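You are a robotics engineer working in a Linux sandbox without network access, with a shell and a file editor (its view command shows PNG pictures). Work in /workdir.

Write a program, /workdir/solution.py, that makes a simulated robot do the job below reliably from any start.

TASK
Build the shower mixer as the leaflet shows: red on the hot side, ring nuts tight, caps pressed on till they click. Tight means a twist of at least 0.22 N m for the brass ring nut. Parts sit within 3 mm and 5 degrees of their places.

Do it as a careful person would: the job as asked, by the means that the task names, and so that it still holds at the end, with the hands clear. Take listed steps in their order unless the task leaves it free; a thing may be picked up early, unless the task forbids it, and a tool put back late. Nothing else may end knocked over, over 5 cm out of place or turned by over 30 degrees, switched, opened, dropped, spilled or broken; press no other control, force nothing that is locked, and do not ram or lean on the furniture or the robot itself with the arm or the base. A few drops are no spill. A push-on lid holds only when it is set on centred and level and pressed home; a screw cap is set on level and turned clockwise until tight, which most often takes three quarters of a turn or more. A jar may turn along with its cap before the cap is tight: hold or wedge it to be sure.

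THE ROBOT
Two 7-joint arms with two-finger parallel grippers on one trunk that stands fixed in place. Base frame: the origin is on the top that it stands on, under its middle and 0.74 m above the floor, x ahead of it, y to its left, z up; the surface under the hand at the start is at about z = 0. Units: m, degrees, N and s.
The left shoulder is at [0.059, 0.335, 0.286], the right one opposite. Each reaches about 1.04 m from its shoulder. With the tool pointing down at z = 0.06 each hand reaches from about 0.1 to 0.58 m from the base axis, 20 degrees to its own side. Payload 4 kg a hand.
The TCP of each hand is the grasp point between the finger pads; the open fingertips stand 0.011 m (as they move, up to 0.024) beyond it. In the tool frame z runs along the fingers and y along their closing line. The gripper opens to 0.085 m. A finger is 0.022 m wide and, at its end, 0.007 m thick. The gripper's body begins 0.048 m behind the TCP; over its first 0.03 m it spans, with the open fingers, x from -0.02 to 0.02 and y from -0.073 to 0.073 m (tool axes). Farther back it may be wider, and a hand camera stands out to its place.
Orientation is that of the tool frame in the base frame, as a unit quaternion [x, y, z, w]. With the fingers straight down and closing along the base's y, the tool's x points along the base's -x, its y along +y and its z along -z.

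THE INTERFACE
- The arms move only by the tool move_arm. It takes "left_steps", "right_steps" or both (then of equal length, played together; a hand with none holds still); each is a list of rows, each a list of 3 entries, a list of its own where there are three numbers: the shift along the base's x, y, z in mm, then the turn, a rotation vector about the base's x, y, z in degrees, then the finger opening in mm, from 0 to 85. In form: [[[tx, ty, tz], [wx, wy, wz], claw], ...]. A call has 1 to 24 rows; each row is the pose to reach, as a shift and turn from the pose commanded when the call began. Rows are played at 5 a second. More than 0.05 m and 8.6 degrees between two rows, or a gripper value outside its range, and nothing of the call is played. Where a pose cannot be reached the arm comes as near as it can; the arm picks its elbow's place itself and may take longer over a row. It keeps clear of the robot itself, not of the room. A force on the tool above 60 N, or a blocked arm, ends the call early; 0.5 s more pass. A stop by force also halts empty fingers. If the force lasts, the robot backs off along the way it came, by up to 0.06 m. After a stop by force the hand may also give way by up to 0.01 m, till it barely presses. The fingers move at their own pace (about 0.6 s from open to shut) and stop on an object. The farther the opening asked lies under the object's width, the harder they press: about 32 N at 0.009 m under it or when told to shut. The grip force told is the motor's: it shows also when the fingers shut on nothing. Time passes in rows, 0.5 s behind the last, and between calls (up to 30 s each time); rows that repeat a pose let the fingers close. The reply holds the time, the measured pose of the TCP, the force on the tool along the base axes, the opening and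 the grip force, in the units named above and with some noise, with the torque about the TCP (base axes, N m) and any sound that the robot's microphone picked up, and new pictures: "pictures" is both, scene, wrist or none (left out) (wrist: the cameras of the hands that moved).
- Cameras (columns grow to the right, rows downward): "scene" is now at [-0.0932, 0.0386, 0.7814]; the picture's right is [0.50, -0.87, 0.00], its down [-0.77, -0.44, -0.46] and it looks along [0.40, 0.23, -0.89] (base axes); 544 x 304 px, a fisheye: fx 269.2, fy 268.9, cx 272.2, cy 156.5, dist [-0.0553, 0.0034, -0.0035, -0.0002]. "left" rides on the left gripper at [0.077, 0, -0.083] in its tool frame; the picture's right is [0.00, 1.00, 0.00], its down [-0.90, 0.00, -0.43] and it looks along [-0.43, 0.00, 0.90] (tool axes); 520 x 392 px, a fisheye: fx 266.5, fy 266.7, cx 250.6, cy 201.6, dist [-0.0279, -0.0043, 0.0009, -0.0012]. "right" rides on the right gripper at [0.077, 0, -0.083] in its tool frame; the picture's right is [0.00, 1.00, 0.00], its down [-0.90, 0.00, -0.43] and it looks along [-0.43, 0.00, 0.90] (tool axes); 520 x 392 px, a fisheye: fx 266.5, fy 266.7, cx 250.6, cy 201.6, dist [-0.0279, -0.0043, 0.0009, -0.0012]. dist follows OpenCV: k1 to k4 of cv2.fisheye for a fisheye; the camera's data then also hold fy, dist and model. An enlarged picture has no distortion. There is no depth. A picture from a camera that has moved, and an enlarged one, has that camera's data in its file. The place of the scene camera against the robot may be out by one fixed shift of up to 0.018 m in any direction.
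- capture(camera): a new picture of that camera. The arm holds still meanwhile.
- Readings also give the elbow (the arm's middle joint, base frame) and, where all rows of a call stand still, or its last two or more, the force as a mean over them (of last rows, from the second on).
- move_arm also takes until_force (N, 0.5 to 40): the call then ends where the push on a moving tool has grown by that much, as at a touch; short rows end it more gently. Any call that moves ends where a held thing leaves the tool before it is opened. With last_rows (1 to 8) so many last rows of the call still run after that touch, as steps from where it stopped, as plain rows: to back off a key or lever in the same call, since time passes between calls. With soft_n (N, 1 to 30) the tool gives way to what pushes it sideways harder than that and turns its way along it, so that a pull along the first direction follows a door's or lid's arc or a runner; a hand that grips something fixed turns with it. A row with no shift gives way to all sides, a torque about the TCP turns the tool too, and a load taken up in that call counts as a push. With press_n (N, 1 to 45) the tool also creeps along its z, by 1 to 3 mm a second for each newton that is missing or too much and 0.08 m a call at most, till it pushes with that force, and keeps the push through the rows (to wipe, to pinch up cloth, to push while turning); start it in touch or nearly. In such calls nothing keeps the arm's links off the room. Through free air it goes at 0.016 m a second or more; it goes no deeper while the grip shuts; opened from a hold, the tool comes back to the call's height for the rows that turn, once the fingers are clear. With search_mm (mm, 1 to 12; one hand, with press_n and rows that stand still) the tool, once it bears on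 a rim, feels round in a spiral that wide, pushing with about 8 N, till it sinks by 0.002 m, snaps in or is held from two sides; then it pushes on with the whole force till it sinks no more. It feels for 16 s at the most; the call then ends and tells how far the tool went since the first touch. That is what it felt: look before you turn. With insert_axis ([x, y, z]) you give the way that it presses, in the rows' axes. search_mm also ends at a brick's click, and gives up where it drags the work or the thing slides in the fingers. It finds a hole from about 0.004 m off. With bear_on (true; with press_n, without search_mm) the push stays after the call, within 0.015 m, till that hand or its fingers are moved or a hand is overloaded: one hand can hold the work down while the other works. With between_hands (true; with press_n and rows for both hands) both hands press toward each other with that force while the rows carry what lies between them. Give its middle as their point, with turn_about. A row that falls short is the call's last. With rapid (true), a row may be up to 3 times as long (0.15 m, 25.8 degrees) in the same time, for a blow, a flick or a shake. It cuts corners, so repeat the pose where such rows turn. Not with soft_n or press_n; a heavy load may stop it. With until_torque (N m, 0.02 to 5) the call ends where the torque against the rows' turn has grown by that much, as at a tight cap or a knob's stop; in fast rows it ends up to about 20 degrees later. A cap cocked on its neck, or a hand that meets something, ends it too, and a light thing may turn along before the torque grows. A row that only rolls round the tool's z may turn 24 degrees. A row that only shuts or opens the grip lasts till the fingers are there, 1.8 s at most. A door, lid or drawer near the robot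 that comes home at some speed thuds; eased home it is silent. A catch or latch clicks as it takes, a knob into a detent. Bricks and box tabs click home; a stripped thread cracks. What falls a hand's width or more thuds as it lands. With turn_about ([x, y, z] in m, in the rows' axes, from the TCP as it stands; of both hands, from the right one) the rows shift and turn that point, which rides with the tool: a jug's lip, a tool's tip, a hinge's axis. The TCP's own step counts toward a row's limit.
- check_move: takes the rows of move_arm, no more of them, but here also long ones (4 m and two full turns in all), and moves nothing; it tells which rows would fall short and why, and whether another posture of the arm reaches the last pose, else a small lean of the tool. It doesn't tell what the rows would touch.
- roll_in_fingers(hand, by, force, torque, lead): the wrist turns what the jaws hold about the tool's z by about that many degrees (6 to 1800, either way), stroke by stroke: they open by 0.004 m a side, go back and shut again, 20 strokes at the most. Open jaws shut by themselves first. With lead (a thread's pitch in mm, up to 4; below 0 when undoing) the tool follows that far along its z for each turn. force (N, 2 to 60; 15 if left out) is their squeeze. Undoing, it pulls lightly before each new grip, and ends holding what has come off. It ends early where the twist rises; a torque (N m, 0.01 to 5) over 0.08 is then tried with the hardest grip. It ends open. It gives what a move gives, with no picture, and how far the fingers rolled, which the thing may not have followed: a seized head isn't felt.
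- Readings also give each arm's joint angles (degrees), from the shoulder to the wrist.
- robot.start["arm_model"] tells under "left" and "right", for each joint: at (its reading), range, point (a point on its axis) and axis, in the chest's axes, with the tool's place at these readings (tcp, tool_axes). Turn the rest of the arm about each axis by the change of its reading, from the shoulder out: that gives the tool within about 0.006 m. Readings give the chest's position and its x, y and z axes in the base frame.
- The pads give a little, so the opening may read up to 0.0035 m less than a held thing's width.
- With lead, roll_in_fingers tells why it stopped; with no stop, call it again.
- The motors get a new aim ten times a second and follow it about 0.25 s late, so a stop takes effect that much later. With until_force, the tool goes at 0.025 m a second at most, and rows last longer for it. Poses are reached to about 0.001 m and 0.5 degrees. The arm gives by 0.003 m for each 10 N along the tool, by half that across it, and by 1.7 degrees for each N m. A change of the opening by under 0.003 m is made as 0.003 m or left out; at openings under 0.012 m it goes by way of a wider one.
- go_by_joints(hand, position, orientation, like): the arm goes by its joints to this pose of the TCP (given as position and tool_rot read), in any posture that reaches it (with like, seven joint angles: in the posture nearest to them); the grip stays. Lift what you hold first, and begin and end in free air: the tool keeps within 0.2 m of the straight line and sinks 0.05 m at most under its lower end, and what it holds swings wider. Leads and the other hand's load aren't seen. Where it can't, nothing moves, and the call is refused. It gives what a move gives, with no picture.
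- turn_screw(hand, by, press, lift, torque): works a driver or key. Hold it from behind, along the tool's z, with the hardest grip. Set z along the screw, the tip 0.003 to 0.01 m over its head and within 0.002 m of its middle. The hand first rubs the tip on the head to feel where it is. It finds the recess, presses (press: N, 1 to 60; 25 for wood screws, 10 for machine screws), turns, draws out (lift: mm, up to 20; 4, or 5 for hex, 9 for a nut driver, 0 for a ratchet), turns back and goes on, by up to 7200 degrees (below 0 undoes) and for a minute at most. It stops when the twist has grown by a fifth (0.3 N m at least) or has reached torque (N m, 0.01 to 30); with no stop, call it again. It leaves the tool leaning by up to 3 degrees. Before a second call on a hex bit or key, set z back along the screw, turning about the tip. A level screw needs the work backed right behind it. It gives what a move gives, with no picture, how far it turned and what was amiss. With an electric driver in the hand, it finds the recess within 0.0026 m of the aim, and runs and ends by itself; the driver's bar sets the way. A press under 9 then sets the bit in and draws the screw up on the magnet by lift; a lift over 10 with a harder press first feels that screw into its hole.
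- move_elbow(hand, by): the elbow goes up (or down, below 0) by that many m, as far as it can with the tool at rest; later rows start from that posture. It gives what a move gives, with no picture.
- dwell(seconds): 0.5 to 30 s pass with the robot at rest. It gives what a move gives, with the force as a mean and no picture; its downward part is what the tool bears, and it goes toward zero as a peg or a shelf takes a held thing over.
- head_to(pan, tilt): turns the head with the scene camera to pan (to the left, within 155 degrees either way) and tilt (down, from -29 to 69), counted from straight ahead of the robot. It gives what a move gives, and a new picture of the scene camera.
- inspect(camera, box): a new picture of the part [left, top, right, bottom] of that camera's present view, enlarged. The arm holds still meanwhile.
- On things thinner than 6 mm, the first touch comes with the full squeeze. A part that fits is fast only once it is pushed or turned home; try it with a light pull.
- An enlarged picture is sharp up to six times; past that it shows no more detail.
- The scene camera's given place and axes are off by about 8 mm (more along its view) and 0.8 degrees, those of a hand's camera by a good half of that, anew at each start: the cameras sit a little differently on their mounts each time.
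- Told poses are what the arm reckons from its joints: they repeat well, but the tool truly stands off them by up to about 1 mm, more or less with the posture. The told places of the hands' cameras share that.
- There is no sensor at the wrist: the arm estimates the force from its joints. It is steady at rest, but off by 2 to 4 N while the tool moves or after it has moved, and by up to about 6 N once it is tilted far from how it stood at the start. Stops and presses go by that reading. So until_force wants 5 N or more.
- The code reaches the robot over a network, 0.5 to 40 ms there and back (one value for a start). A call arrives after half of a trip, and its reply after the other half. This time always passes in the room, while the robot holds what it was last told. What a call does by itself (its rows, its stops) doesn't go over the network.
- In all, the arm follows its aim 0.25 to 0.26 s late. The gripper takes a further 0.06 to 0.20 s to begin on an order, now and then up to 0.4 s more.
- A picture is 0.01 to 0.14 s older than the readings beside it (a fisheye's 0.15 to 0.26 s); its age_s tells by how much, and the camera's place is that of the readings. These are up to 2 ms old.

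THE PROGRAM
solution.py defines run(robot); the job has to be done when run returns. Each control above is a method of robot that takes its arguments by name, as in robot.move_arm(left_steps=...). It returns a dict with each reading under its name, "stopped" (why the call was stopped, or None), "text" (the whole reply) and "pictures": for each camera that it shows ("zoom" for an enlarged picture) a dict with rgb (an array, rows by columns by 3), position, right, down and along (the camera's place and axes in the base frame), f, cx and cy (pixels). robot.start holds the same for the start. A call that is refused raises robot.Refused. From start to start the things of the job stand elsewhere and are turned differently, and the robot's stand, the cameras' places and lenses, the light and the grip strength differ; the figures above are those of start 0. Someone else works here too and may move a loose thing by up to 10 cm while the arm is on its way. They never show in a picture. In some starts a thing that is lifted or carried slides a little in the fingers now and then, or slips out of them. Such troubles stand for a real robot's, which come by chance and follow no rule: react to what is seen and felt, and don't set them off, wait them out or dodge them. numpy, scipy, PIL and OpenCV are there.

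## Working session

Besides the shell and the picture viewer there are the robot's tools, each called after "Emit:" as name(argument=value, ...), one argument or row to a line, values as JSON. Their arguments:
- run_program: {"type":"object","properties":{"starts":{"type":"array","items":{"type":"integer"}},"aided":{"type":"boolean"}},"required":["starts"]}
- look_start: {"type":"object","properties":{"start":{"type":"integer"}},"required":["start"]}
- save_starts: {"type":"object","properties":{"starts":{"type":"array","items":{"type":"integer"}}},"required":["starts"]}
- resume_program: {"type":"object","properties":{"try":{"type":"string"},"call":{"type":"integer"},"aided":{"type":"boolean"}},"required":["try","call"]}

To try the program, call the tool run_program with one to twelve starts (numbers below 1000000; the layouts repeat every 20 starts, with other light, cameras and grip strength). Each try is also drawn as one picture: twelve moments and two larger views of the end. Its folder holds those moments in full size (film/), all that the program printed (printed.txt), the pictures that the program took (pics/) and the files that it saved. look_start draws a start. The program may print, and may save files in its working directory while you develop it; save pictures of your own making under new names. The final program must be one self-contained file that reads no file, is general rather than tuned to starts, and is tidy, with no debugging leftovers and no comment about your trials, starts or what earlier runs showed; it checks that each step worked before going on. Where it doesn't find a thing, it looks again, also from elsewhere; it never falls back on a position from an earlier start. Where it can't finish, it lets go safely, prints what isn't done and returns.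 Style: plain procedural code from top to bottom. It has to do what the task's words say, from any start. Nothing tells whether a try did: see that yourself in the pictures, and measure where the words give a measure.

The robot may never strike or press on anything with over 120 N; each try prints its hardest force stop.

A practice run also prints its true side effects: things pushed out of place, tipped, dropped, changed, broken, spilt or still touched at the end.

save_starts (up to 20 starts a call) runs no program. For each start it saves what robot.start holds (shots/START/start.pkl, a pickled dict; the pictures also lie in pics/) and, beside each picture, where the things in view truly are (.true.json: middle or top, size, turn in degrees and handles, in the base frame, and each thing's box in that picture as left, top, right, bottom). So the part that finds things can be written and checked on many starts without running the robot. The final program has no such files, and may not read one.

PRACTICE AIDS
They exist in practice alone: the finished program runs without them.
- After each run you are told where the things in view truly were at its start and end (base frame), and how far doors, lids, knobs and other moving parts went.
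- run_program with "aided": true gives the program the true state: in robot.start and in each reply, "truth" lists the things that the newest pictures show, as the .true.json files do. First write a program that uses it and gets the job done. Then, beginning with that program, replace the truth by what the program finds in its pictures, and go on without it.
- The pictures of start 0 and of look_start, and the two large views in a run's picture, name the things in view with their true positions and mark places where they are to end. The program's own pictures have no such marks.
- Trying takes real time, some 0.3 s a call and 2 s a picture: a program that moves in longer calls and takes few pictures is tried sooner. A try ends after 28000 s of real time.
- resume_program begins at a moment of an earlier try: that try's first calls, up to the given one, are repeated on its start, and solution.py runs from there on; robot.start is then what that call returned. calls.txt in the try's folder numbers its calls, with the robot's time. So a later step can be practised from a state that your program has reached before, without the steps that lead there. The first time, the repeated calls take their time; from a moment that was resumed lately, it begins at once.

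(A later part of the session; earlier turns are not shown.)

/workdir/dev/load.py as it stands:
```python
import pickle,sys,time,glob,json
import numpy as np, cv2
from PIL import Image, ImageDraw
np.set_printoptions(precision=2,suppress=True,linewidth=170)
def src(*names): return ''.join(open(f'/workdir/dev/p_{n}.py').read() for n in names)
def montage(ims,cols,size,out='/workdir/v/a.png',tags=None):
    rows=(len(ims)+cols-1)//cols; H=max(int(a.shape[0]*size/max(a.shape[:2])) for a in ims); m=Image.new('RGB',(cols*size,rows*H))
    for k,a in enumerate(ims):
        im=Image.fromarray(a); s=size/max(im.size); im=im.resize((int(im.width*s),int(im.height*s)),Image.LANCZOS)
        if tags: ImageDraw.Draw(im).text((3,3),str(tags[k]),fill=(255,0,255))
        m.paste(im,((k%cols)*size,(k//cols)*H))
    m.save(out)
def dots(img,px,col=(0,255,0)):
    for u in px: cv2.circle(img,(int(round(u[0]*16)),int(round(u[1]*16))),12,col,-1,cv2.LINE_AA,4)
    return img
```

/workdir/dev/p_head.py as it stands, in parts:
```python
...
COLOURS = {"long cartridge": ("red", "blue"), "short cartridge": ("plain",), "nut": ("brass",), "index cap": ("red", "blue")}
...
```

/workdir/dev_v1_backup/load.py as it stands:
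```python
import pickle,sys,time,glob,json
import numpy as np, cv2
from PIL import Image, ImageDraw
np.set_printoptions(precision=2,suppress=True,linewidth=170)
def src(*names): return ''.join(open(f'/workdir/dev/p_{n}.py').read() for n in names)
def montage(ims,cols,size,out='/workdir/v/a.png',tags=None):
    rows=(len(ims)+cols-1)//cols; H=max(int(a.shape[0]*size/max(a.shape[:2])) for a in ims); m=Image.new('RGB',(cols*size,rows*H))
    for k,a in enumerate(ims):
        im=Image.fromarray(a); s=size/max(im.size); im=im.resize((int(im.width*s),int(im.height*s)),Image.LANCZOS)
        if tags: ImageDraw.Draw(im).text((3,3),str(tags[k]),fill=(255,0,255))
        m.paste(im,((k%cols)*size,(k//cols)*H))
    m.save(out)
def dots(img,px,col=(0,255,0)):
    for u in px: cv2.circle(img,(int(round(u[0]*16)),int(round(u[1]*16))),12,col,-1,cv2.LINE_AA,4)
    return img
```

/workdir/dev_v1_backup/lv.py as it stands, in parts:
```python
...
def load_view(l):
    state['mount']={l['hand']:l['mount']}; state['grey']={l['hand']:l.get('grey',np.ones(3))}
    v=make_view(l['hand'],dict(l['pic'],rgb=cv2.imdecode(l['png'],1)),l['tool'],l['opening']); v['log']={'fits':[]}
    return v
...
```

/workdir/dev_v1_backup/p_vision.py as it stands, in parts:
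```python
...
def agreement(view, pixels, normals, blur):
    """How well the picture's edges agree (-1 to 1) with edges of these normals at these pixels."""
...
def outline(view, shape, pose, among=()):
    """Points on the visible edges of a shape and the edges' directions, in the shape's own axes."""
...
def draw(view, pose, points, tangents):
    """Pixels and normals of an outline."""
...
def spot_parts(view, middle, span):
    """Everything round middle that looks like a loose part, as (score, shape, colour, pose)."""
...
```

Emit:
run_program(
  starts=[51,21,24,28],
)

```text
start 51: the program ran to its end; ended at 1062 s after 450 calls; force stops 0; side effects: none; picture: runs/023_start51/film.png
truly, at the start (base frame, m): red mixer cartridge middle [0.342, 0.299, 0.04], turned -46.0 degrees; white mixer cartridge middle [0.3, 0.37, 0.037], turned -90.0 degrees; blue mixer cartridge middle [0.3, 0.49, 0.044], turned -90.0 degrees; chrome cover plate middle [0.3, -0.12, 0.015], turned -90.0 degrees; chrome sleeve middle [0.351, 0.026, 0.007], turned 104.0 degrees; black fluted handle middle [0.16, -0.045, 0.015], turned -90.0 degrees; chrome sleeve middle [0.228, -0.12, 0.011], turned -90.0 degrees; black fluted handle middle [0.16, -0.125, 0.015], turned -90.0 degrees; brass ring nut middle [0.228, 0.497, 0.011], turned -90.0 degrees; brass ring nut middle [0.228, 0.43, 0.011], turned -90.0 degrees; brass ring nut middle [0.228, 0.362, 0.011], turned -90.0 degrees; red index cap middle [0.162, 0.395, 0.011], turned -90.0 degrees; blue index cap middle [0.162, 0.465, 0.011], turned -90.0 degrees; chrome diverter cap middle [0.19, -0.2, 0.016], turned -90.0 degrees; teal beach shorts middle [0.484, 0.591, 0.034], its own corners (two of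 the hem, then the upper outer ends) [[0.439, 0.601, 0.001], [0.447, 0.472, 0.001], [0.552, 0.472, 0.006], [0.577, 0.621, 0.002]], the middle of its top edge [0.504, 0.515, 0.001], 18% lying open; shower mixer leaflet middle [0.49, 0.188, 0.133], turned -88.0 degrees
truly, at the end (base frame, m): red mixer cartridge middle [0.261, 0.244, 0.076], turned 104.0 degrees; white mixer cartridge middle [0.261, 0.169, 0.069], turned 102.0 degrees; blue mixer cartridge middle [0.261, 0.094, 0.076], turned -176.0 degrees; chrome cover plate middle [0.261, 0.169, 0.066], turned -90.0 degrees; chrome sleeve middle [0.261, 0.094, 0.078], turned 68.0 degrees; black fluted handle middle [0.261, 0.094, 0.097], turned -101.0 degrees; chrome sleeve middle [0.262, 0.244, 0.078], turned 113.0 degrees; black fluted handle middle [0.261, 0.244, 0.097], turned -90.0 degrees; brass ring nut middle [0.261, 0.169, 0.055], turned -115.0 degrees; brass ring nut middle [0.26, 0.244, 0.055], turned -133.0 degrees; brass ring nut middle [0.261, 0.094, 0.055], turned -103.0 degrees; red index cap middle [0.261, 0.244, 0.115], turned -37.0 degrees; blue index cap middle [0.261, 0.094, 0.115], turned -11.0 degrees; chrome diverter cap middle [0.19, -0.2, 0.016], turned -90.0 degrees; teal beach shorts middle [0.484, 0.591, 0.034], its own corners (two of the hem, then the upper outer ends) [[0.439, 0.601, 0.001], [0.447, 0.472, 0.001], [0.552, 0.472, 0.006], [0.577, 0.621, 0.002]], the middle of its top edge [0.504, 0.515, 0.001], 18% lying open; cartridge tray middle [0.23, 0.43, 0.006], turned -90.0 degrees
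Stopping: the index cap does not go home.
Not done: blue index cap, diverter cap

start 21: the program ran to its end; ended at 942 s after 358 calls; force stops 0; side effects: none; picture: runs/023_start21/film.png
truly, at the start (base frame, m): red mixer cartridge middle [0.41, 0.361, 0.04], turned 6.0 degrees; white mixer cartridge middle [0.353, 0.317, 0.037], turned -96.0 degrees; blue mixer cartridge middle [0.365, 0.437, 0.044], turned -96.0 degrees; chrome cover plate middle [0.361, -0.156, 0.015], turned -87.0 degrees; chrome sleeve middle [0.285, -0.091, 0.011], turned -87.0 degrees; black fluted handle middle [0.217, -0.09, 0.015], turned -87.0 degrees; chrome sleeve middle [0.289, -0.16, 0.011], turned -87.0 degrees; black fluted handle middle [0.221, -0.169, 0.015], turned -87.0 degrees; brass ring nut middle [0.294, 0.451, 0.011], turned -96.0 degrees; brass ring nut middle [0.287, 0.384, 0.011], turned -96.0 degrees; brass ring nut middle [0.298, 0.322, 0.011], turned 160.0 degrees; red index cap middle [0.218, 0.356, 0.011], turned -96.0 degrees; blue index cap middle [0.225, 0.425, 0.011], turned -96.0 degrees; chrome diverter cap middle [0.256, -0.243, 0.016], turned -87.0 degrees; shower mixer body middle [0.31, 0.12, 0.029], turned -90.0 degrees; shower mixer leaflet middle [0.548, 0.128, 0.133], turned -89.0 degrees
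truly, at the end (base frame, m): red mixer cartridge middle [0.311, 0.194, 0.076], turned -178.0 degrees; white mixer cartridge middle [0.311, 0.119, 0.069], turned -142.0 degrees; blue mixer cartridge middle [0.311, 0.044, 0.076], turned -149.0 degrees; chrome cover plate middle [0.31, 0.119, 0.066], turned -89.0 degrees; chrome sleeve middle [0.311, 0.195, 0.078], turned -77.0 degrees; black fluted handle middle [0.311, 0.194, 0.097], turned -71.0 degrees; chrome sleeve middle [0.311, 0.045, 0.078], turned 94.0 degrees; black fluted handle middle [0.31, 0.044, 0.097], turned -116.0 degrees; brass ring nut middle [0.31, 0.195, 0.055], turned -97.0 degrees; brass ring nut middle [0.31, 0.12, 0.055], turned -147.0 degrees; brass ring nut middle [0.31, 0.045, 0.055], turned 158.0 degrees; red index cap middle [0.311, 0.194, 0.115], turned 146.0 degrees; blue index cap middle [0.311, 0.044, 0.115], turned 32.0 degrees; chrome diverter cap middle [0.311, 0.119, 0.099], turned -73.0 degrees; teal beach shorts middle [0.534, 0.54, 0.034], its own corners (two of the hem, then the upper outer ends) [[0.488, 0.551, 0.001], [0.497, 0.422, 0.001], [0.602, 0.422, 0.006], [0.627, 0.571, 0.002]], the middle of its top edge [0.554, 0.465, 0.001], 18% lying open; cartridge tray middle [0.289, 0.384, 0.006], turned -96.0 degrees
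The mixer is built.

start 24: the program ran to its end; ended at 850 s after 339 calls; force stops 0; side effects: none; picture: runs/023_start24/film.png
truly, at the start (base frame, m): red mixer cartridge middle [0.373, 0.402, 0.044], turned -94.0 degrees; white mixer cartridge middle [0.398, 0.254, 0.033], turned 148.0 degrees; blue mixer cartridge middle [0.377, 0.462, 0.044], turned -94.0 degrees; chrome cover plate middle [0.358, -0.156, 0.015], turned -83.0 degrees; chrome sleeve middle [0.278, -0.095, 0.011], turned -83.0 degrees; black fluted handle middle [0.21, -0.099, 0.015], turned -83.0 degrees; chrome sleeve middle [0.287, -0.165, 0.011], turned -83.0 degrees; black fluted handle middle [0.22, -0.178, 0.015], turned -83.0 degrees; brass ring nut middle [0.306, 0.474, 0.011], turned -94.0 degrees; brass ring nut middle [0.301, 0.407, 0.011], turned -94.0 degrees; brass ring nut middle [0.329, 0.334, 0.011], turned -6.0 degrees; red index cap middle [0.232, 0.377, 0.011], turned -94.0 degrees; blue index cap middle [0.237, 0.447, 0.011], turned -94.0 degrees; chrome diverter cap middle [0.259, -0.249, 0.016], turned -83.0 degrees; teal beach shorts middle [0.534, 0.54, 0.034], its own corners (two of the hem, then the upper outer ends) [[0.488, 0.551, 0.001], [0.497, 0.422, 0.001], [0.602, 0.422, 0.006], [0.627, 0.571, 0.002]], the middle of its top edge [0.554, 0.465, 0.001], 18% lying open; shower mixer leaflet middle [0.54, 0.099, 0.133], turned -90.0 degrees
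truly, at the end (base frame, m): red mixer cartridge middle [0.312, 0.195, 0.076], turned 177.0 degrees; white mixer cartridge middle [0.312, 0.12, 0.069], turned 156.0 degrees; blue mixer cartridge middle [0.312, 0.044, 0.076], turned 154.0 degrees; chrome cover plate middle [0.31, 0.121, 0.066], turned -90.0 degrees; chrome sleeve middle [0.312, 0.195, 0.078], turned -45.0 degrees; black fluted handle middle [0.311, 0.044, 0.098], turned -105.0 degrees; chrome sleeve middle [0.311, 0.044, 0.078], turned -95.0 degrees; black fluted handle middle [0.312, 0.195, 0.097], turned -90.0 degrees; brass ring nut middle [0.311, 0.12, 0.055], turned -76.0 degrees; brass ring nut middle [0.312, 0.195, 0.055], turned -111.0 degrees; brass ring nut middle [0.311, 0.045, 0.055], turned 15.0 degrees; red index cap middle [0.312, 0.195, 0.115], turned 95.0 degrees; blue index cap middle [0.312, 0.044, 0.115], turned 16.0 degrees; chrome diverter cap middle [0.312, 0.12, 0.099], turned -74.0 degrees; teal beach shorts middle [0.534, 0.54, 0.034], its own corners (two of the hem, then the upper outer ends) [[0.488, 0.551, 0.001], [0.497, 0.422, 0.001], [0.602, 0.422, 0.006], [0.627, 0.571, 0.002]], the middle of its top edge [0.554, 0.465, 0.001], 18% lying open; cartridge tray middle [0.303, 0.406, 0.006], turned -94.0 degrees
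The mixer is built.

start 28: the program ran to its end; ended at 851 s after 310 calls; force stops 0; side effects: none; picture: runs/023_start28/film.png
truly, at the start (base frame, m): red mixer cartridge middle [0.408, 0.492, 0.04], turned -167.0 degrees; white mixer cartridge middle [0.41, 0.394, 0.033], turned 45.0 degrees; blue mixer cartridge middle [0.35, 0.54, 0.044], turned -90.0 degrees; chrome cover plate middle [0.357, -0.067, 0.015], turned -92.0 degrees; chrome sleeve middle [0.287, 0.032, 0.011], turned -115.0 degrees; black fluted handle middle [0.22, 0.014, 0.015], turned -92.0 degrees; chrome sleeve middle [0.285, -0.064, 0.011], turned -92.0 degrees; black fluted handle middle [0.217, -0.066, 0.015], turned -92.0 degrees; brass ring nut middle [0.278, 0.548, 0.011], turned -90.0 degrees; brass ring nut middle [0.278, 0.48, 0.011], turned -90.0 degrees; brass ring nut middle [0.307, 0.414, 0.011], turned -42.0 degrees; red index cap middle [0.212, 0.445, 0.011], turned -90.0 degrees; blue index cap middle [0.212, 0.515, 0.011], turned -90.0 degrees; chrome diverter cap middle [0.243, -0.142, 0.016], turned -92.0 degrees; trim tray middle [0.287, -0.064, 0.006], turned -92.0 degrees; yellow t-shirt middle [0.544, -0.12, 0.035], its own corners (two of the hem, then the upper outer ends) [[0.463, -0.115, 0.002], [0.539, -0.097, 0.001], [0.56, -0.218, 0.001], [0.483, -0.047, 0.003]], the middle of its top edge [0.636, -0.173, 0.002], 17% lying open
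truly, at the end (base frame, m): red mixer cartridge middle [0.31, 0.296, 0.076], turned 4.0 degrees; white mixer cartridge middle [0.31, 0.22, 0.069], turned -165.0 degrees; blue mixer cartridge middle [0.31, 0.145, 0.076], turned -173.0 degrees; chrome cover plate middle [0.31, 0.221, 0.066], turned -90.0 degrees; chrome sleeve middle [0.31, 0.145, 0.078], turned -25.0 degrees; black fluted handle middle [0.31, 0.145, 0.097], turned -85.0 degrees; chrome sleeve middle [0.31, 0.296, 0.078], turned -85.0 degrees; black fluted handle middle [0.31, 0.295, 0.097], turned -70.0 degrees; brass ring nut middle [0.31, 0.295, 0.055], turned 98.0 degrees; brass ring nut middle [0.31, 0.22, 0.055], turned -82.0 degrees; brass ring nut middle [0.31, 0.145, 0.055], turned -26.0 degrees; red index cap middle [0.31, 0.296, 0.115], turned 22.0 degrees; blue index cap middle [0.31, 0.145, 0.115], turned 75.0 degrees; chrome diverter cap middle [0.31, 0.22, 0.099], turned -69.0 degrees; cartridge tray middle [0.28, 0.48, 0.006], turned -90.0 degrees; teal beach shorts middle [0.534, 0.641, 0.034], its own corners (two of the hem, then the upper outer ends) [[0.488, 0.651, 0.001], [0.497, 0.522, 0.001], [0.601, 0.523, 0.006], [0.627, 0.671, 0.002]], the middle of its top edge [0.554, 0.565, 0.001], 18% lying open
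The mixer is built.
```

```bash
cd /workdir; python3 dev/an.py 023 | cut -c1-220; awk '/CHECKPOINT s11/{f=1} f' runs/023_start51/log.txt | grep -v -E "^[0-9]+ view" | sed -E 's/ T\[[^]]*\]//' | cut -c1-210 | head -75
```

```text
== 023_start21
s0 v15 48 move l t121.3 p[410.7 360.1 155.3] hd157.4 ln-0.4 rl0.0 w3.6 g0.0 e0.69   >> stopped in row 5 (left hand): the held thing left the tool
s0 v16 # scan br.nut[298, 321, 4]1.33 br.nut[293, 450, 4]1.31 br.nu
s0 v17 # scan pl.short [350, 316, 4]0.96 br.nut[298, 321, 4]1.33 br
s0 v18 # scan pl.plate[360, -157, 12]1.31 pl.sleeve[288, -162, 4]1.
s0 v19 # check [2.323 -1.499 4.829] [-0.3281 0.04287 0.0001209] 0.1711
s1 v24 # sight short cartridge [369.4 385.7 4.049] [6.352 8.474 0.04939] 0.1892
s1 v25 # scan br.nut[286, 382, 4]1.35 br.nut[292, 449, 4]1.35 br.nu
s1 v29 # check [0.4397 -0.5299 2.286] [0.4257 0.6074 8.296e-05] 0.7668
s4 v44 # check [-0.6739 0.1019 3.993] [-0.4795 0.1538 0] 0.7526
s6 v57 # target [0.1126 -0.1029 0.003172] 0.2399
s6 v57 221 move r t700.2 p[311.5 118.3 83.7] hd90.8 ln0.8 rl-0.2 w56.0 g41.4 e0.60 {'press_n': 10 'search_mm': 3 'insert_axis': [0 0 -1]}  >> the right tool went since the first touch: [0.0003 -0.001 -0.0009]
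s6 v58 # held plate [-0.01519 0.1339 2.471] [0.02009 -1.019 0.2266] 0.6214
s6 v58 # target [0.357 1.453 0.0151] 0.3328
s8 v66 # held sleeve [-1.612 0.4564 -0.3328] [-0.1834 0.2206 0] 0.813
s11 v78 311 move l t860.1 p[303.6 190.8 139.7] hd23.7 ln25.9 rl0.6 w18.9 g41.5 e0.70 {'press_n': 10 'search_mm': 3 'insert_axis': [0 0 -1]}  >> the left tool went since the first touch: [-0.0009 -0.0003 0.0001]  stopped 
s12 v82 332 move l t902.0 p[307.6 46.8 139.5] hd-51.7 ln15.8 rl1.2 w18.9 g41.4 e0.69 {'press_n': 10 'search_mm': 3 'insert_axis': [0 0 -1]}  >> the left tool went since the first touch: [-0.001 0.0 0.0002]  stopped in ro
s13 v86 # held diverter cap [-0.1414 1.32 0.2087] [-0.4693 -0.09973 0] 0.5798
== 023_start24
s1 v18 # sight short cartridge [384.3 345.1 4.021] [11.67 -1.46 0.02146] 0.1862
s1 v19 # scan br.nut[301, 407, 4]1.32 br.nut[305, 474, 4]1.30 br.nu
s5 v44 # held nut [-0.3554 0.4101 -0.1495] [0.07683 -1.724 0] 0.7493
s6 v51 # target [2.069 1.738 -0.004418] 0.3464
s7 v55 # target [2.538 0.3118 0.006558] 0.7208
s9 v63 # target [2.701 0.4222 0.009739] 0.6983
s11 v71 # target [2.591 -0.03092 0.03561] 0.8541
s11 v72 # check [2.676 -0.5781 1.504] [-0.2359 0.1758 0] 0.811
== 023_start28
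s1 v18 # sight short cartridge [353.3 484.9 4.006] [-1.617 4.178 0.00625] 0.1492
s1 v19 # scan br.nut[278, 480, 4]1.36 br.nut[278, 548, 4]1.34 br.nu
s1 v22 # held short cartridge [1.603 -0.369 0.5341] [0.2209 0.4699 0] 0.6567
s2 v27 # check [0.5266 0.006206 2.295] [0.1121 0.005127 0] 0.7966
s4 v33 # scan br.nut[306, 413, 4]1.34 br.nut[278, 479, 4]1.31 re.in
s6 v50 # target [1.923 1.891 -0.005611] 0.1577
s12 v74 # held index cap [1.612 -0.1567 -0.453] [0.2556 -0.2315 0] 0.7717
== 023_start51
 v5 # mount right [3.321 0.6301 9.949] [-0.09405 0.3216 -0.712] [260.6 169.8] 90.58 5.144
s0 v17 # check [0.08272 0.3705 2.364] [-0.004627 0.007808 0] 0.7991
s1 v18 # sight short cartridge [312.6 439.7 3.981] [5.755 8.677 -0.01945] 0.1775
s1 v19 # scan br.nut[232, 499, 4]1.32 br.nut[232, 364, 4]1.31 br.nu
s1 v22 # held short cartridge [-0.8084 -0.6007 7.204] [0.1323 0.2814 0] 0.7206
s2 v26 # held long cartridge [-0.4132 -0.2908 6.723] [0.3132 0.4666 0] 0.7089
s5 v48 # check [-0.1652 0.6837 2.278] [0.1385 0.03756 0] 0.7937
s6 v51 # target [1.596 0.1265 -0.005585] 0.2217
s6 v52 # check [-0.5582 0.2659 2.292] [0.1455 -0.07442 -0.001219] 0.7951
s8 v60 # check [0.5667 -0.4152 2.099] [0.1499 -0.02492 0] 0.8166
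s11 v72 # check [0.03262 0.2949 2.143] [0.01269 -0.01927 0] 0.8289
s12 v75 # held index cap [1.155 -0.2801 1.02] [-0.07978 1.502 0] 0.7376
s12 v76 # check [-0.1039 -0.5708 3.581] [0.02053 -0.03398 -0.0002066] 0.868
# CHECKPOINT s11 273
# plan index cap [0.166 0.3967 0.004] ((39.56, left, 25, 195, 247.7), (40.59, left, 30, 187.5, 247.7))
274 move l t771.3 p[261.2 93.9 189.9] hd-52.2 ln-0.0 rl-0.3 F[-3.7 0.6 -1.1] w29.0 g0.0 j[49 10 0 120 0 50 3] e0.70  
275 go_b l t775.9 p[234.1 166.2 217.0] hd31.0 ln0.2 rl-0.1 F[1.9 0.4 -1.3] w29.0 g0.0 j[47 -3 4 128 0 55 -75] e0.71  
276 go_b l t780.6 p[170.9 397.8 189.8] hd-165.0 ln24.9 rl0.1 F[0.2 1.3 -1.9] w29.0 g0.0 j[41 14 77 133 -4 67 -154] e0.69  
# sight index cap [163.4 395.4 4.211] [-2.583 -1.213 0.2106] 0.8012
278 move l t782.3 p[168.2 397.1 53.8] hd-164.9 ln25.0 rl-0.1 F[-1.5 1.1 0.0] w29.0 g0.0 j[12 39 51 143 -33 40 -127] e0.61  
# sight index cap [163.6 395.9 4.152] [0.1707 0.4664 -0.05856] 0.8507
280 move l t784.1 p[168.9 397.6 33.2] hd-165.0 ln25.1 rl0.1 F[-0.6 0.4 -1.2] w29.0 g0.1 j[9 43 46 144 -38 36 -123] e0.59 {'until_force': 7} 
281 move l t785.4 p[168.9 397.6 33.2] hd-165.0 ln25.1 rl0.1 F[-0.6 0.4 -1.2] w18.5 g33.9 j[9 43 46 144 -38 36 -123] e0.59  
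282 move l t787.7 p[169.4 398.1 190.5] hd-165.0 ln24.9 rl0.1 F[-0.6 1.7 -1.4] w18.5 g34.1 j[35 10 67 133 -2 67 -160] e0.70  
283 go_b l t796.6 p[297.4 289.7 217.0] hd-1.0 ln0.1 rl0.1 F[-0.4 -0.4 -0.3] w18.5 g33.6 j[19 -3 10 128 1 55 -9] e0.71  
284 go_b l t804.9 p[274.3 277.6 189.9] hd-112.2 ln25.0 rl-0.2 F[-2.9 0.6 -0.6] w18.5 g33.7 j[-14 8 1 129 -23 60 142] e0.70  
285 move l t805.8 p[274.3 278.5 161.2] hd-112.3 ln25.0 rl-0.1 F[-2.1 1.5 0.4] w18.5 g33.6 j[-14 12 0 132 -24 54 145] e0.70  
# held index cap [0.7828 0.0765 0.2255] [0.031 0.01211 0] 0.7765
# target [0.2822 -0.1668 0.04573] 0.8367
287 move l t806.9 p[263.3 251.2 152.8] hd-112.3 ln25.0 rl-0.1 F[-1.1 0.2 -3.0] w18.5 g34.0 j[-11 12 -2 135 -27 50 143] e0.70  
288 move l t808.2 p[263.4 250.6 140.9] hd-112.3 ln25.0 rl-0.1 F[-2.7 0.0 0.3] w18.5 g33.4 j[-12 14 -2 136 -28 47 144] e0.69 {'until_force': 7} 
# foot [260.9 244.7 112]
289 move l t810.4 p[263.5 251.0 138.1] hd-112.4 ln25.1 rl-0.1 F[-4.0 1.8 12.7] w18.5 g33.3 j[-12 15 -2 136 -29 47 145] e0.69 {'press_n': 14 'insert_axis': [0 0 -1]} >> heard: snap
290 move l t812.1 p[263.4 251.0 138.1] hd-112.3 ln25.1 rl-0.1 F[-2.7 -1.0 -0.9] w30.4 g0.1 j[-12 14 -2 136 -29 47 145] e0.69  
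291 move l t813.0 p[263.4 251.0 165.9] hd-112.3 ln25.0 rl0.0 F[-2.1 0.7 -1.1] w30.7 g0.1 j[-12 10 -2 134 -26 53 141] e0.70  
# check [0.03262 0.2949 2.143] [0.01269 -0.01927 0] 0.8289
# CHECKPOINT s12 292
# plan index cap [0.1662 0.4666 0.004] ((35.25, left, 25, 187.5, 270.2), (35.71, left, 20, 202.5, 337.7))
293 move l t814.4 p[263.0 250.9 190.0] hd-112.3 ln25.0 rl0.0 F[-2.2 0.1 -1.7] w30.7 g0.1 j[-12 6 -2 132 -25 58 138] e0.70  
294 go_b l t822.3 p[300.8 349.6 216.5] hd10.3 ln-0.1 rl-0.2 F[-1.1 1.0 0.1] w30.7 g0.1 j[-5 -2 0 127 0 55 -5] e0.71  
295 go_b l t830.3 p[171.4 467.9 189.1] hd-172.6 ln24.8 rl0.1 F[-0.2 0.0 0.2] w30.4 g0.0 j[2 11 41 128 6 65 -151] e0.70  
# sight index cap [163.6 465.6 4.095] [-2.63 -1.018 0.09535] 0.8347
297 move l t832.0 p[169.0 466.3 53.7] hd-172.6 ln25.1 rl0.1 F[0.0 1.1 -0.7] w30.7 g0.1 j[-9 35 33 138 -9 34 -139] e0.63  
# sight index cap [163.7 465.4 4.45] [0.1087 -0.1947 0.355] 0.8247
299 move l t833.8 p[169.0 465.9 34.0] hd-172.6 ln25.1 rl0.1 F[-0.6 0.8 0.7] w30.4 g0.0 j[-11 39 30 138 -12 30 -137] e0.61 {'until_force': 7} 
300 move l t834.9 p[169.0 466.0 34.1] hd-172.6 ln25.1 rl0.1 F[-0.5 0.8 0.8] w18.8 g33.6 j[-11 39 30 138 -12 30 -137] e0.61  
301 move l t836.8 p[169.2 465.9 191.1] hd-172.6 ln25.1 rl0.1 F[-1.6 1.6 -2.1] w18.8 g33.7 j[6 11 46 129 6 65 -150] e0.70  
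302 go_b l t844.0 p[295.5 280.3 216.5] hd12.0 ln-0.1 rl-0.2 F[-1.5 2.7 -3.3] w18.5 g34.1 j[19 -2 7 128 0 55 -24] e0.71  
303 go_b l t851.0 p[261.0 130.6 189.6] hd-89.8 ln24.8 rl0.1 F[-1.1 2.1 -2.0] w18.5 g33.9 j[26 0 7 138 -39 39 101] e0.71  
304 move l t851.9 p[261.3 130.9 162.2] hd-89.7 ln25.3 rl0.1 F[-2.3 -0.1 0.2] w18.5 g34.6 j[24 5 7 142 -48 34 112] e0.71  
# held index cap [1.155 -0.2801 1.02] [-0.07978 1.502 0] 0.7376
# target [-0.2975 -0.1877 0.03978] 0.9141
306 move l t853.1 p[260.2 100.9 153.4] hd-89.7 ln23.8 rl-0.1 F[-1.7 1.9 -0.9] w18.5 g33.4 j[30 8 3 140 -48 30 104] e0.70  
307 move l t854.4 p[260.8 100.9 142.3] hd-89.6 ln23.8 rl-0.0 F[-2.8 1.2 1.4] w18.5 g33.9 j[29 10 2 141 -52 27 109] e0.70 {'until_force': 7} 
# foot [261.1 94.78 112.1]
308 move l t856.5 p[261.0 100.8 140.4] hd-89.6 ln24.1 rl-0.0 F[-5.8 1.8 12.8] w18.5 g34.0 j[28 10 2 141 -54 27 111] e0.70 {'press_n': 14 'insert_axis': [0 0 -1]} 
309 move l t858.6 p[260.4 100.8 139.4] hd-90.0 ln24.2 rl0.2 F[-7.4 1.9 24.8] w18.5 g34.0 j[28 10 1 142 -55 27 113] e0.70 {'press_n': 24 'insert_axis': [0 0 -1]} >> heard: snap
310 move l t860.3 p[260.3 100.8 139.4] hd-90.0 ln24.1 rl0.2 F[-3.2 1.7 -0.9] w30.4 g0.1 j[28 10 1 142 -55 27 112] e0.70  
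311 move l t861.2 p[260.7 101.1 162.8] hd-90.1 ln23.7 rl0.3 F[-0.8 -0.1 -2.1] w30.4 g0.2 j[30 6 3 139 -44 31 100] e0.70  
# check [-0.1039 -0.5708 3.581] [0.02053 -0.03398 -0.0002066] 0.868
# plan index cap [0.2612 0.09454 0.1123] ((20.69, left, 0, 277.7, 277.7), (24.3, right, 0, 435.2, 435.2))
313 move l t862.3 p[260.2 101.6 190.1] hd-90.1 ln23.6 rl0.3 F[-1.6 0.5 -2.2] w50.5 g0.1 j[31 2 4 136 -37 36 92] e0.71  
314 go_b l t866.0 p[261.3 94.1 190.1] hd-82.3 ln0.2 rl-0.0 F[-0.5 0.4 -2.2] w50.5 g0.0 j[49 9 0 120 0 50 33] e0.70  
# sight index cap [261.1 94.23 109.9] [-0.1536 -0.3088 -2.349] 0.8226
316 move l t867.3 p[261.3 94.2 190.0] hd-82.3 ln0.2 rl-0.0 F[-0.5 0.4 -2.2] w0.0 g25.7 j[49 9 0 120 0 50 33] e0.70  
317 move l t868.4 p[260.8 94.1 150.8] hd-82.3 ln-0.0 rl0.0 F[-0.3 1.4 -0.5] w0.0 g25.4 j[49 14 0 124 0 42 33] e0.70  
318 move l t870.5 p[260.8 94.4 145.6] hd-82.3 ln0.2 rl-0.0 F[-2.2 1.7 13.9] w0.0 g23.9 j[49 14 0 125 0 41 33] e0.69 {'press_n': 15 'insert_axis': [0 0 -1]} 
319 move l t872.6 p[260.8 94.4 145.4] hd-82.3 ln0.2 rl-0.0 F[-4.1 3.9 26.3] w0.0 g24.2 j[49 14 0 125 0 40 33] e0.69 {'press_n': 26 'insert_axis': [0 0 -1]} 
320 move l t874.7 p[260.8 94.4 145.3] hd-82.3 ln0.1 rl0.1 F[-5.6 5.8 36.4] w0.0 g23.6 j[49 14 0 125 0 40 33] e0.69 {'press_n': 34 'insert_axis': [0 0 -1]} 
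321 move l t876.8 p[260.8 94.4 145.3] hd-82.3 ln0.1 rl0.1 F[-5.9 6.3 39.0] w0.0 g24.1 j[49 14 0 125 0 40 33] e0.69 {'press_n': 40 'insert_axis': [0 0 -1]} 
322 move l t878.9 p[260.9 94.3 145.3] hd-82.3 ln0.2 rl0.2 F[-6.6 7.2 44.0] w0.0 g23.3 j[49 14 0 125 0 40 33] e0.69 {'press_n': 45 'insert_axis': [0 0 -1]} 
323 move l t881.0 p[260.9 94.3 145.2] hd-82.3 ln0.2 rl0.2 F[-6.9 7.6 46.4] w0.0 g23.7 j[49 14 0 125 0 40 33] e0.69 {'press_n': 45 'insert_axis': [0 0 -1]} 
324 move l t881.9 p[260.5 94.3 172.3] hd-82.3 ln0.2 rl-0.0 F[-1.0 -2.8 -2.8] w0.0 g26.1 j[48 11 -1 122 0 46 33] e0.70  
325 move l t883.4 p[260.5 94.0 172.2] hd-82.3 ln0.2 rl-0.0 F[-0.9 -2.9 -2.9] w49.5 g0.1 j[49 11 -1 122 0 46 33] e0.70  
326 move l t884.5 p[260.3 94.2 172.5] hd-82.3 ln0.2 rl-0.0 F[-0.5 -1.1 -1.6] w61.7 g0.1 j[49 11 -1 122 0 46 33] e0.70  
# check [-0.2473 -0.7578 0.5136] [0.08488 -0.2607 -8.659e-05] 0.8625
# plan index cap [0.2611 0.09435 0.1092] ((37.56, left, 0, 262.7, 262.7), (40.98, right, 0, 435.2, 435.2))
328 move l t885.9 p[261.0 94.6 190.5] hd-82.3 ln0.2 rl-0.0 F[-2.1 1.1 -1.9] w50.8 g0.0 j[48 9 -1 120 0 50 33] e0.70  
329 go_b l t887.4 p[260.9 94.7 190.3] hd-97.2 ln0.1 rl0.1 F[-0.4 0.1 -1.6] w50.8 g0.1 j[46 9 -3 120 1 50 47] e0.70  
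# sight index cap [261.1 94.43 109.4] [0.03185 0.07927 0.1526] 0.8238
331 move l t888.9 p[260.8 94.7 190.3] hd-97.1 ln0.2 rl0.0 F[-0.4 0.1 -1.6] w0.0 g24.6 j[46 9 -3 120 1 50 47] e0.70  
332 move l t890.0 p[261.0 94.6 150.9] hd-97.1 ln0.1 rl0.1 F[-0.3 -0.3 0.1] w0.0 g25.3 j[46 14 -4 124 1 42 47] e0.69  
333 move l t892.1 p[260.8 94.5 145.5] hd-97.1 ln0.1 rl0.1 F[-2.4 1.7 16.0] w0.0 g23.5 j[46 14 -4 125 1 40 46] e0.69 {'press_n': 15 'insert_axis': [0 0 -1]} 
334 move l t894.2 p[260.8 94.5 145.4] hd-97.1 ln0.1 rl0.1 F[-3.8 3.5 26.0] w0.0 g23.8 j[46 14 -4 125 1 40 46] e0.69 {'press_n': 26 'insert_axis': [0 0 -1]} 
335 move l t896.3 p[260.8 94.5 145.4] hd-97.1 ln0.2 rl0.3 F[-5.0 5.0 33.9] w0.0 g23.8 j[46 14 -4 125 1 40 46] e0.69 {'press_n': 34 'insert_axis': [0 0 -1]} 
336 move l t898.4 p[260.8 94.5 145.3] hd-97.1 ln0.2 rl0.3 F[-5.7 5.9 38.9] w0.0 g23.5 j[46 14 -4 125 1 40 46] e0.69 {'press_n': 40 'insert_axis': [0 0 -1]} 
337 move l t900.5 p[260.8 94.5 145.3] hd-97.1 ln0.2 rl0.3 F[-6.3 6.8 43.9] w0.0 g23.8 j[46 14 -4 125 1 40 46] e0.69 {'press_n': 45 'insert_axis': [0 0 -1]} 
338 move l t902.6 p[260.8 94.5 145.2] hd-97.1 ln0.2 rl0.3 F[-6.8 7.2 46.4] w0.0 g23.8 j[46 14 -4 125 2 40 46] e0.69 {'press_n': 45 'insert_axis': [0 0 -1]} 
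```

```bash
cd /workdir; for r in 023_start51 023_start21 023_start24 023_start28 020_start31 020_start20 020_start33; do echo == $r; grep -E "^# (mount)" runs/$r/log.txt; grep "^# check" runs/$r/log.txt | awk '{gsub(/[\[\]]/,""); printf "%.1f ", $5}'; echo; done; sed -n 1,48p runs/023_start51/log.txt | grep -v view | sed -E 's/ F\[[^]]*\] T\[[^]]*\]//' | cut -c1-170
```

```text
== 023_start51
# mount right [3.321 0.6301 9.949] [-0.09405 0.3216 -0.712] [260.6 169.8] 90.58 5.144
# mount left [-0.2658 -0.3809 6.75] [0.095 0.3485 -0.217] [261 170.1] 90.21 0.9842
2.4 1.0 1.1 6.3 -0.3 6.6 1.1 5.6 2.3 2.3 1.5 2.1 0.6 1.3 2.1 3.6 0.5 0.6 0.6 0.7 0.8 1.0 0.5 0.5 0.6 
== 023_start21
# mount right [-1.124 2.553 3.871] [0.1736 -0.3556 0.1379] [309.8 119.8] 89.81 2.568
# mount left [-3.03 1.235 -9.493] [0.09429 0.1637 -0.5875] [309.7 118.8] 90.53 1.528
4.8 0.0 2.3 -0.3 4.4 -0.3 4.0 -0.6 5.8 1.6 0.9 0.6 0.5 1.4 0.3 1.0 0.8 0.3 
== 023_start24
# mount right [1.671 1.149 -4.621] [-0.09894 0.0806 -0.208] [310.4 120.8] 90.07 2.012
# mount left [2.833 -0.509 -6.023] [0.183 -0.01618 -0.4347] [310.6 119.9] 90.5 3.269
0.3 0.9 0.5 4.9 1.3 5.9 0.3 5.8 0.7 1.6 1.0 1.2 1.6 -0.0 1.5 1.5 1.8 0.5 
== 023_start28
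# mount right [-2.167 0.431 11.46] [0.2488 -0.06969 -0.2775] [309.8 219.5] 90.75 1.736
# mount left [0.8585 -6.65 -1.609] [0.2034 0.3564 -0.1648] [310 219.8] 89.91 2.233
1.7 1.4 2.3 1.4 5.8 1.6 4.8 0.8 0.4 1.6 1.5 1.3 1.3 1.6 1.9 1.1 
== 020_start31
# mount right [3.291 3.798 -5.955] [0.2177 0.4726 -0.596] [259.5 169.4] 90.66 3.038
# mount left [-5.793 -1.032 4.388] [-0.101 -0.001067 -0.2499] [260 169] 90.28 2.423
1.2 0.1 -0.2 5.8 -0.4 4.3 -0.1 4.2 5.0 -0.8 0.4 -0.2 -0.5 0.5 -0.6 
== 020_start20
# mount right [4.735 3.719 5.558] [-0.08735 0.08586 -0.2886] [309.6 220.1] 90.44 1.977
# mount left [-2.774 -3.244 0.5962] [0.0112 -0.1599 -0.2008] [310.5 219.7] 90.28 1.592
-0.6 0.3 -0.7 4.6 0.2 1.1 4.6 0.2 1.1 -0.1 0.1 0.2 0.1 0.1 0.6 1.6 0.1 
== 020_start33
# mount right [0.9532 1.549 2.296] [-0.03796 -0.1779 0.3275] [310.1 120.6] 89.57 2.136
# mount left [5.098 2.453 -1.889] [0.03939 0.3133 -0.4234] [309.9 120.6] 90.07 1.576
-0.6 -0.2 -0.2 4.0 0.3 4.7 0.0 4.4 -0.7 -4.4 0.7 0.0 -0.3 -0.5 -0.4 -0.5 1.4 0.7 0.0 0.2 
1 go_b r t3.1 p[220.4 -153.7 216.8] hd-178.1 ln0.2 rl-0.3 w85.1 g0.0 j[46 -3 -1 128 0 55 135] e0.71  
2 go_b r t9.2 p[318.3 -604.8 345.5] hd-20.0 ln-0.1 rl0.1 w85.1 g0.0 j[-42 9 6 89 -1 82 28] e0.70  
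3 go_b l t15.4 p[300.8 160.1 348.7] hd0.2 ln-7.9 rl0.1 w85.1 g0.0 j[25 3 -6 96 -4 88 -31] e0.71  
# body [0.2644 0.1723 0.06278] 90 0.7835 (red, blue)
5 go_b l t19.7 p[319.1 605.6 346.4] hd20.0 ln-0.0 rl0.0 w85.1 g0.0 j[-44 9 3 89 0 82 28] e0.70  
6 go_b r t25.9 p[184.2 -127.0 216.8] hd-165.1 ln-0.1 rl0.1 w85.1 g0.2 j[55 -3 -4 128 0 55 137] e0.71  
7 go_b r t29.5 p[316.5 184.4 149.9] hd-167.0 ln12.3 rl0.2 w85.1 g0.1 j[58 50 -2 59 -8 80 136] e0.56  
# cal right [-6.459 -7 9.316] 89.87 0.7687
9 move r t30.7 p[316.3 184.1 190.1] hd-167.0 ln12.1 rl0.1 w85.1 g0.0 j[58 48 -2 56 -7 85 135] e0.57  
10 go_b r t34.8 p[274.2 162.3 237.6] hd133.0 ln0.0 rl0.3 w85.1 g0.0 j[67 34 1 72 -1 74 67] e0.63  
# cal right [-10.05 -1.505 8.637] 89.87 0.806
12 go_b r t38.9 p[259.6 154.5 163.8] hd73.0 ln-7.8 rl0.1 w85.1 g0.0 j[67 42 -1 73 1 74 4] e0.60  
# cal right [-5.407 5.122 8.552] 89.92 0.7975
14 move r t40.0 p[258.8 154.8 190.7] hd73.1 ln-7.6 rl0.1 w85.1 g0.1 j[67 40 -1 70 1 77 4] e0.61  
15 go_b r t43.9 p[250.8 170.1 237.5] hd7.7 ln0.1 rl0.1 w85.1 g0.0 j[69 34 0 73 0 74 -62] e0.64  
# cal right [0.6679 2.024 8.356] 89.45 0.8027
# cal right [0.8586 2.612 8.458] 89.93 0.8139
# mount right [3.321 0.6301 9.949] [-0.09405 0.3216 -0.712] [260.6 169.8] 90.58 5.144
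18 go_b r t47.5 p[244.3 -179.3 217.0] hd0.7 ln0.1 rl-0.0 w85.1 g0.0 j[45 -3 5 128 0 55 -39] e0.71  
19 go_b r t50.6 p[291.0 -407.5 216.8] hd-13.0 ln-0.0 rl0.2 w85.1 g0.0 j[-11 -2 8 127 0 55 6] e0.71  
20 go_b r t53.0 p[319.0 -605.5 345.7] hd-20.2 ln0.1 rl-0.1 w85.1 g0.0 j[-45 9 2 89 0 82 27] e0.70  
21 go_b l t58.0 p[300.5 311.2 216.5] hd54.5 ln0.1 rl0.1 w85.1 g0.3 j[6 -2 1 127 0 55 -59] e0.71  
22 go_b l t63.1 p[256.3 116.9 150.4] hd85.6 ln11.9 rl0.2 w85.1 g0.0 j[55 18 0 120 9 52 -147] e0.69  
# cal left [-0.1394 1.07 6.6] 89.85 0.7813
24 move l t64.2 p[256.4 117.0 190.5] hd85.5 ln11.8 rl0.2 w85.1 g0.1 j[55 13 0 117 8 60 -145] e0.70  
25 go_b l t68.9 p[248.4 163.4 237.2] hd25.9 ln-0.1 rl-0.2 w85.1 g0.0 j[41 -3 0 123 0 59 -67] e0.71  
# cal left [1.824 2.24 6.205] 89.9 0.8096
27 go_b l t73.0 p[246.0 180.3 163.3] hd-34.2 ln-7.8 rl-0.1 w85.1 g0.0 j[36 9 -2 128 0 50 -4] e0.70  
# cal left [3.368 -0.8611 6.094] 89.88 0.7737
29 move l t74.0 p[246.2 180.8 190.2] hd-34.2 ln-7.8 rl-0.1 w85.1 g0.0 j[36 6 -2 125 0 56 -3] e0.70  
30 go_b l t78.1 p[263.4 183.2 237.8] hd-99.2 ln-0.1 rl-0.1 w85.1 g0.1 j[32 -3 -4 123 0 60 64] e0.71  
# cal left [1.26 -2.025 6.286] 89.88 0.7768
32 go_b l t83.2 p[311.2 183.7 150.4] hd-164.3 ln12.0 rl-0.0 w85.1 g0.0 j[21 18 -1 120 -9 52 148] e0.69  
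# cal left [-0.4973 -0.5162 6.814] 89.91 0.7559
# mount left [-0.2658 -0.3809 6.75] [0.095 0.3485 -0.217] [261 170.1] 90.21 0.9842
34 move l t84.3 p[311.2 184.2 190.9] hd-164.3 ln11.9 rl-0.0 w85.1 g0.1 j[21 13 -1 117 -8 60 147] e0.69  
35 go_b l t91.2 p[251.8 440.3 348.2] hd0.1 ln-8.0 rl-0.1 w85.1 g0.1 j[-21 -7 4 106 4 88 24] e0.70  
```

```bash
cd /workdir && python3 dev/lv.py 023_start21 57 58 023_start28 50 023_start24 51
```

```text
(no output)
```

View /workdir/v/a.png

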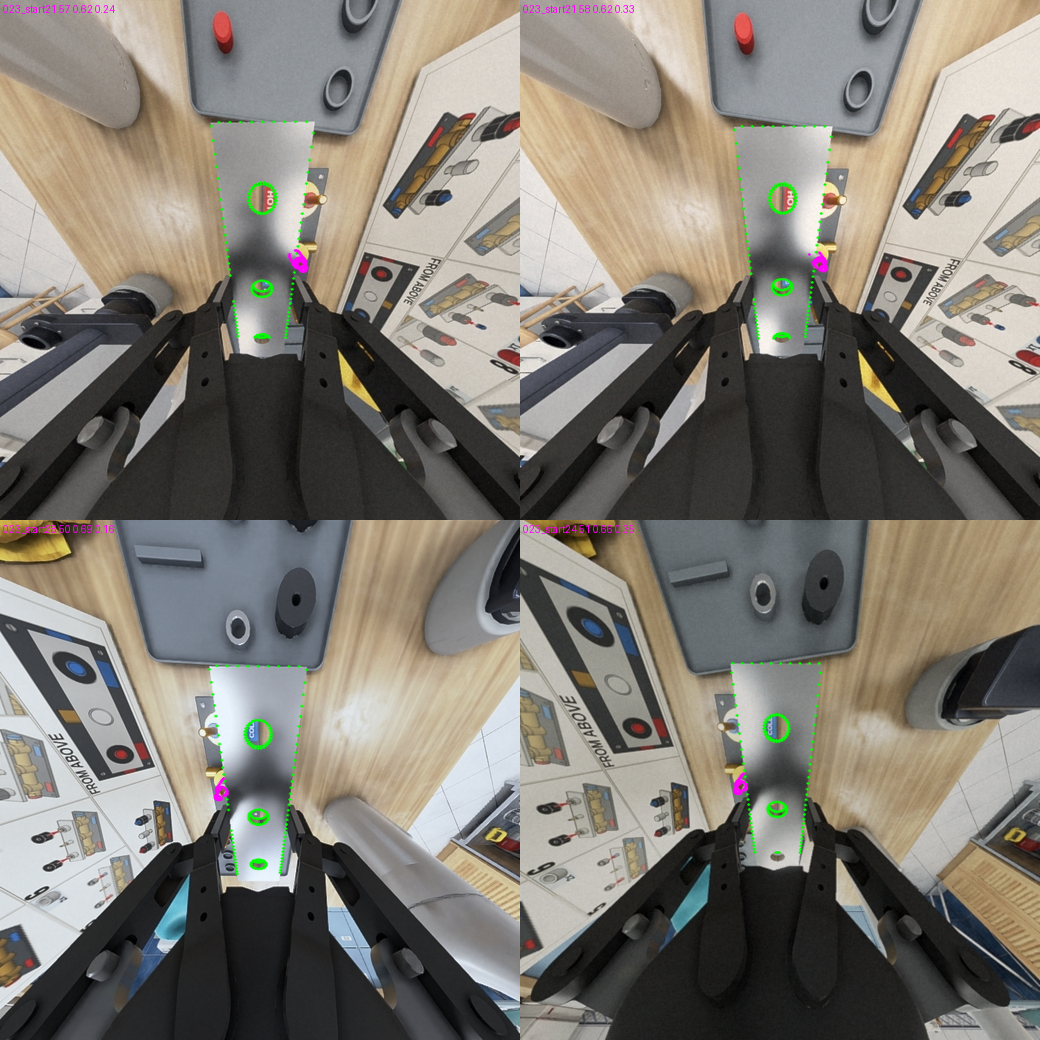

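```bash
cd /workdir && grep "^# scan" runs/023_start24/log.txt | head -4 | cut -c1-420; cat > dev/t7.py <<'E'
import sys; sys.path.insert(0,'dev')
from lv import *
exec(src('bench'))
def note(*a): pass
ims=[];tags=[]
for run,k in (('023_start24',11),('023_start28',11),('023_start51',11),('023_start21',16),('023_start21',11),('020_start31',11)):
    l=pickle.load(open(f'runs/{run}/log.pkl','rb'))['views'][k]; v=load_view(l); im=v['rgb'].copy()
    out=[]
    for sc,sh,col,pose in spot_parts(v,l['point']*[1,1,0],0.2):
        if 'cartridge' in sh and sc>0.6 and col in COLOURS[sh]:
            P,T=outline(v,sh,pose); a=agreement(v,*draw(v,pose,P,T),1.2)
            out.append(f"{col[:2]}.{sh[:2]} {(pose[0]*1000).round()} {sc:.2f} up{a[P[:,2]>0.024].mean():.2f} top{a[P[:,2]>0.052].mean():.2f}")
            dots(im,draw(v,pose,P,T)[0][::3])
    print(run,k,' | '.join(out)); ims.append(im); tags.append(run)
montage(ims[:2],2,640,tags=tags)
E
python3 dev/t7.py
```

```text
# scan br.nut[305, 475, 4]1.33 br.nut[301, 408, 4]1.30 br.nut[330, 334, 4]1.25 re.long c[373, 403, 4]1.11 bl.index [237, 447, 4]0.99 bl.long c[376, 463, 4]0.99 re.index [233, 377, 4]0.97 pl.short [399, 256, 0]0.88 pl.short [373, 347, 4]0.80
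# scan pl.short [397, 253, 0]0.94 br.nut[305, 475, 4]1.33 br.nut[301, 408, 4]1.30 br.nut[330, 334, 4]1.25 re.long c[373, 403, 4]1.11 bl.index [237, 447, 4]0.99 bl.long c[376, 463, 4]0.99 re.index [233, 377, 4]0.97 pl.short [373, 347, 4]0.80
# scan pl.plate[359, -156, 12]1.32 pl.sleeve[287, -166, 4]1.23 pl.sleeve[278, -96, 4]1.20 pl.handle[210, -100, 4]1.14 pl.divert[261, -250, 4]0.97 pl.handle[220, -180, 4]0.87 pl.short [397, 253, 0]0.94 br.nut[305, 475, 4]1.33 br.nut[301, 408, 4]1.30 br.nut[330, 334, 4]1.25 re.long c[373, 403, 4]1.11 bl.index [237, 447, 4]0.99 bl.long c[376, 463, 4]0.99 re.index [233, 377, 4]0.97 pl.short [373, 347, 4]0.80
# scan br.nut[301, 407, 4]1.32 br.nut[305, 474, 4]1.30 br.nut[331, 333, 4]1.30 bl.index [238, 446, 4]1.05 re.index [233, 376, 4]1.01 bl.long c[377, 462, 4]0.95 pl.short [399, 255, 0]0.92 pl.plate[359, -156, 12]1.32 pl.sleeve[287, -166, 4]1.23 pl.sleeve[278, -96, 4]1.20 pl.handle[210, -100, 4]1.14 pl.divert[261, -250, 4]0.97 pl.handle[220, -180, 4]0.87
023_start24 11 re.lo [373. 404.   3.] 1.12 up0.56 top0.58 | bl.lo [376. 463.   3.] 0.98 up0.61 top0.69 | pl.sh [373. 346.   3.] 0.81 up0.36 top0.07 | pl.sh [399. 257.   3.] 0.86 up0.57 top0.62
023_start28 11 re.lo [408. 492.   3.] 1.16 up0.63 top0.51 | bl.lo [350. 540.   3.] 1.04 up0.60 top0.63 | pl.sh [355. 481.   3.] 0.79 up0.36 top0.07 | pl.sh [354. 426.   3.] 0.77 up0.39 top0.22 | pl.sh [410. 395.   3.] 0.86 up0.61 top0.67
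023_start51 11 bl.lo [303. 490.   3.] 1.00 up0.55 top0.61 | re.lo [345. 301.   3.] 1.00 up0.69 top0.68 | pl.sh [303. 371.   3.] 1.03 up0.55 top0.51 | pl.sh [306. 431.   3.] 0.87 up0.40 top0.07
023_start21 16 re.lo [408. 350.   3.] 1.08 up0.58 top0.55 | bl.lo [364. 436.   3.] 1.03 up0.56 top0.62 | pl.sh [353. 317.   3.] 1.00 up0.54 top0.47 | pl.sh [363. 377.   3.] 0.83 up0.43 top0.10
023_start21 11 re.lo [411. 362.   3.] 1.09 up0.58 top0.58 | bl.lo [364. 437.   3.] 1.04 up0.57 top0.61 | pl.sh [353. 318.   3.] 1.06 up0.61 top0.62 | pl.sh [363. 377.   3.] 0.79 up0.39 top0.04
020_start31 11 bl.lo [300. 489.   3.] 1.01 up0.59 top0.70 | re.lo [343. 299.   3.] 0.98 up0.61 top0.63 | pl.sh [301. 369.   3.] 0.92 up0.47 top0.45 | pl.sh [305. 430.   3.] 0.76 up0.33 top-0.01
```

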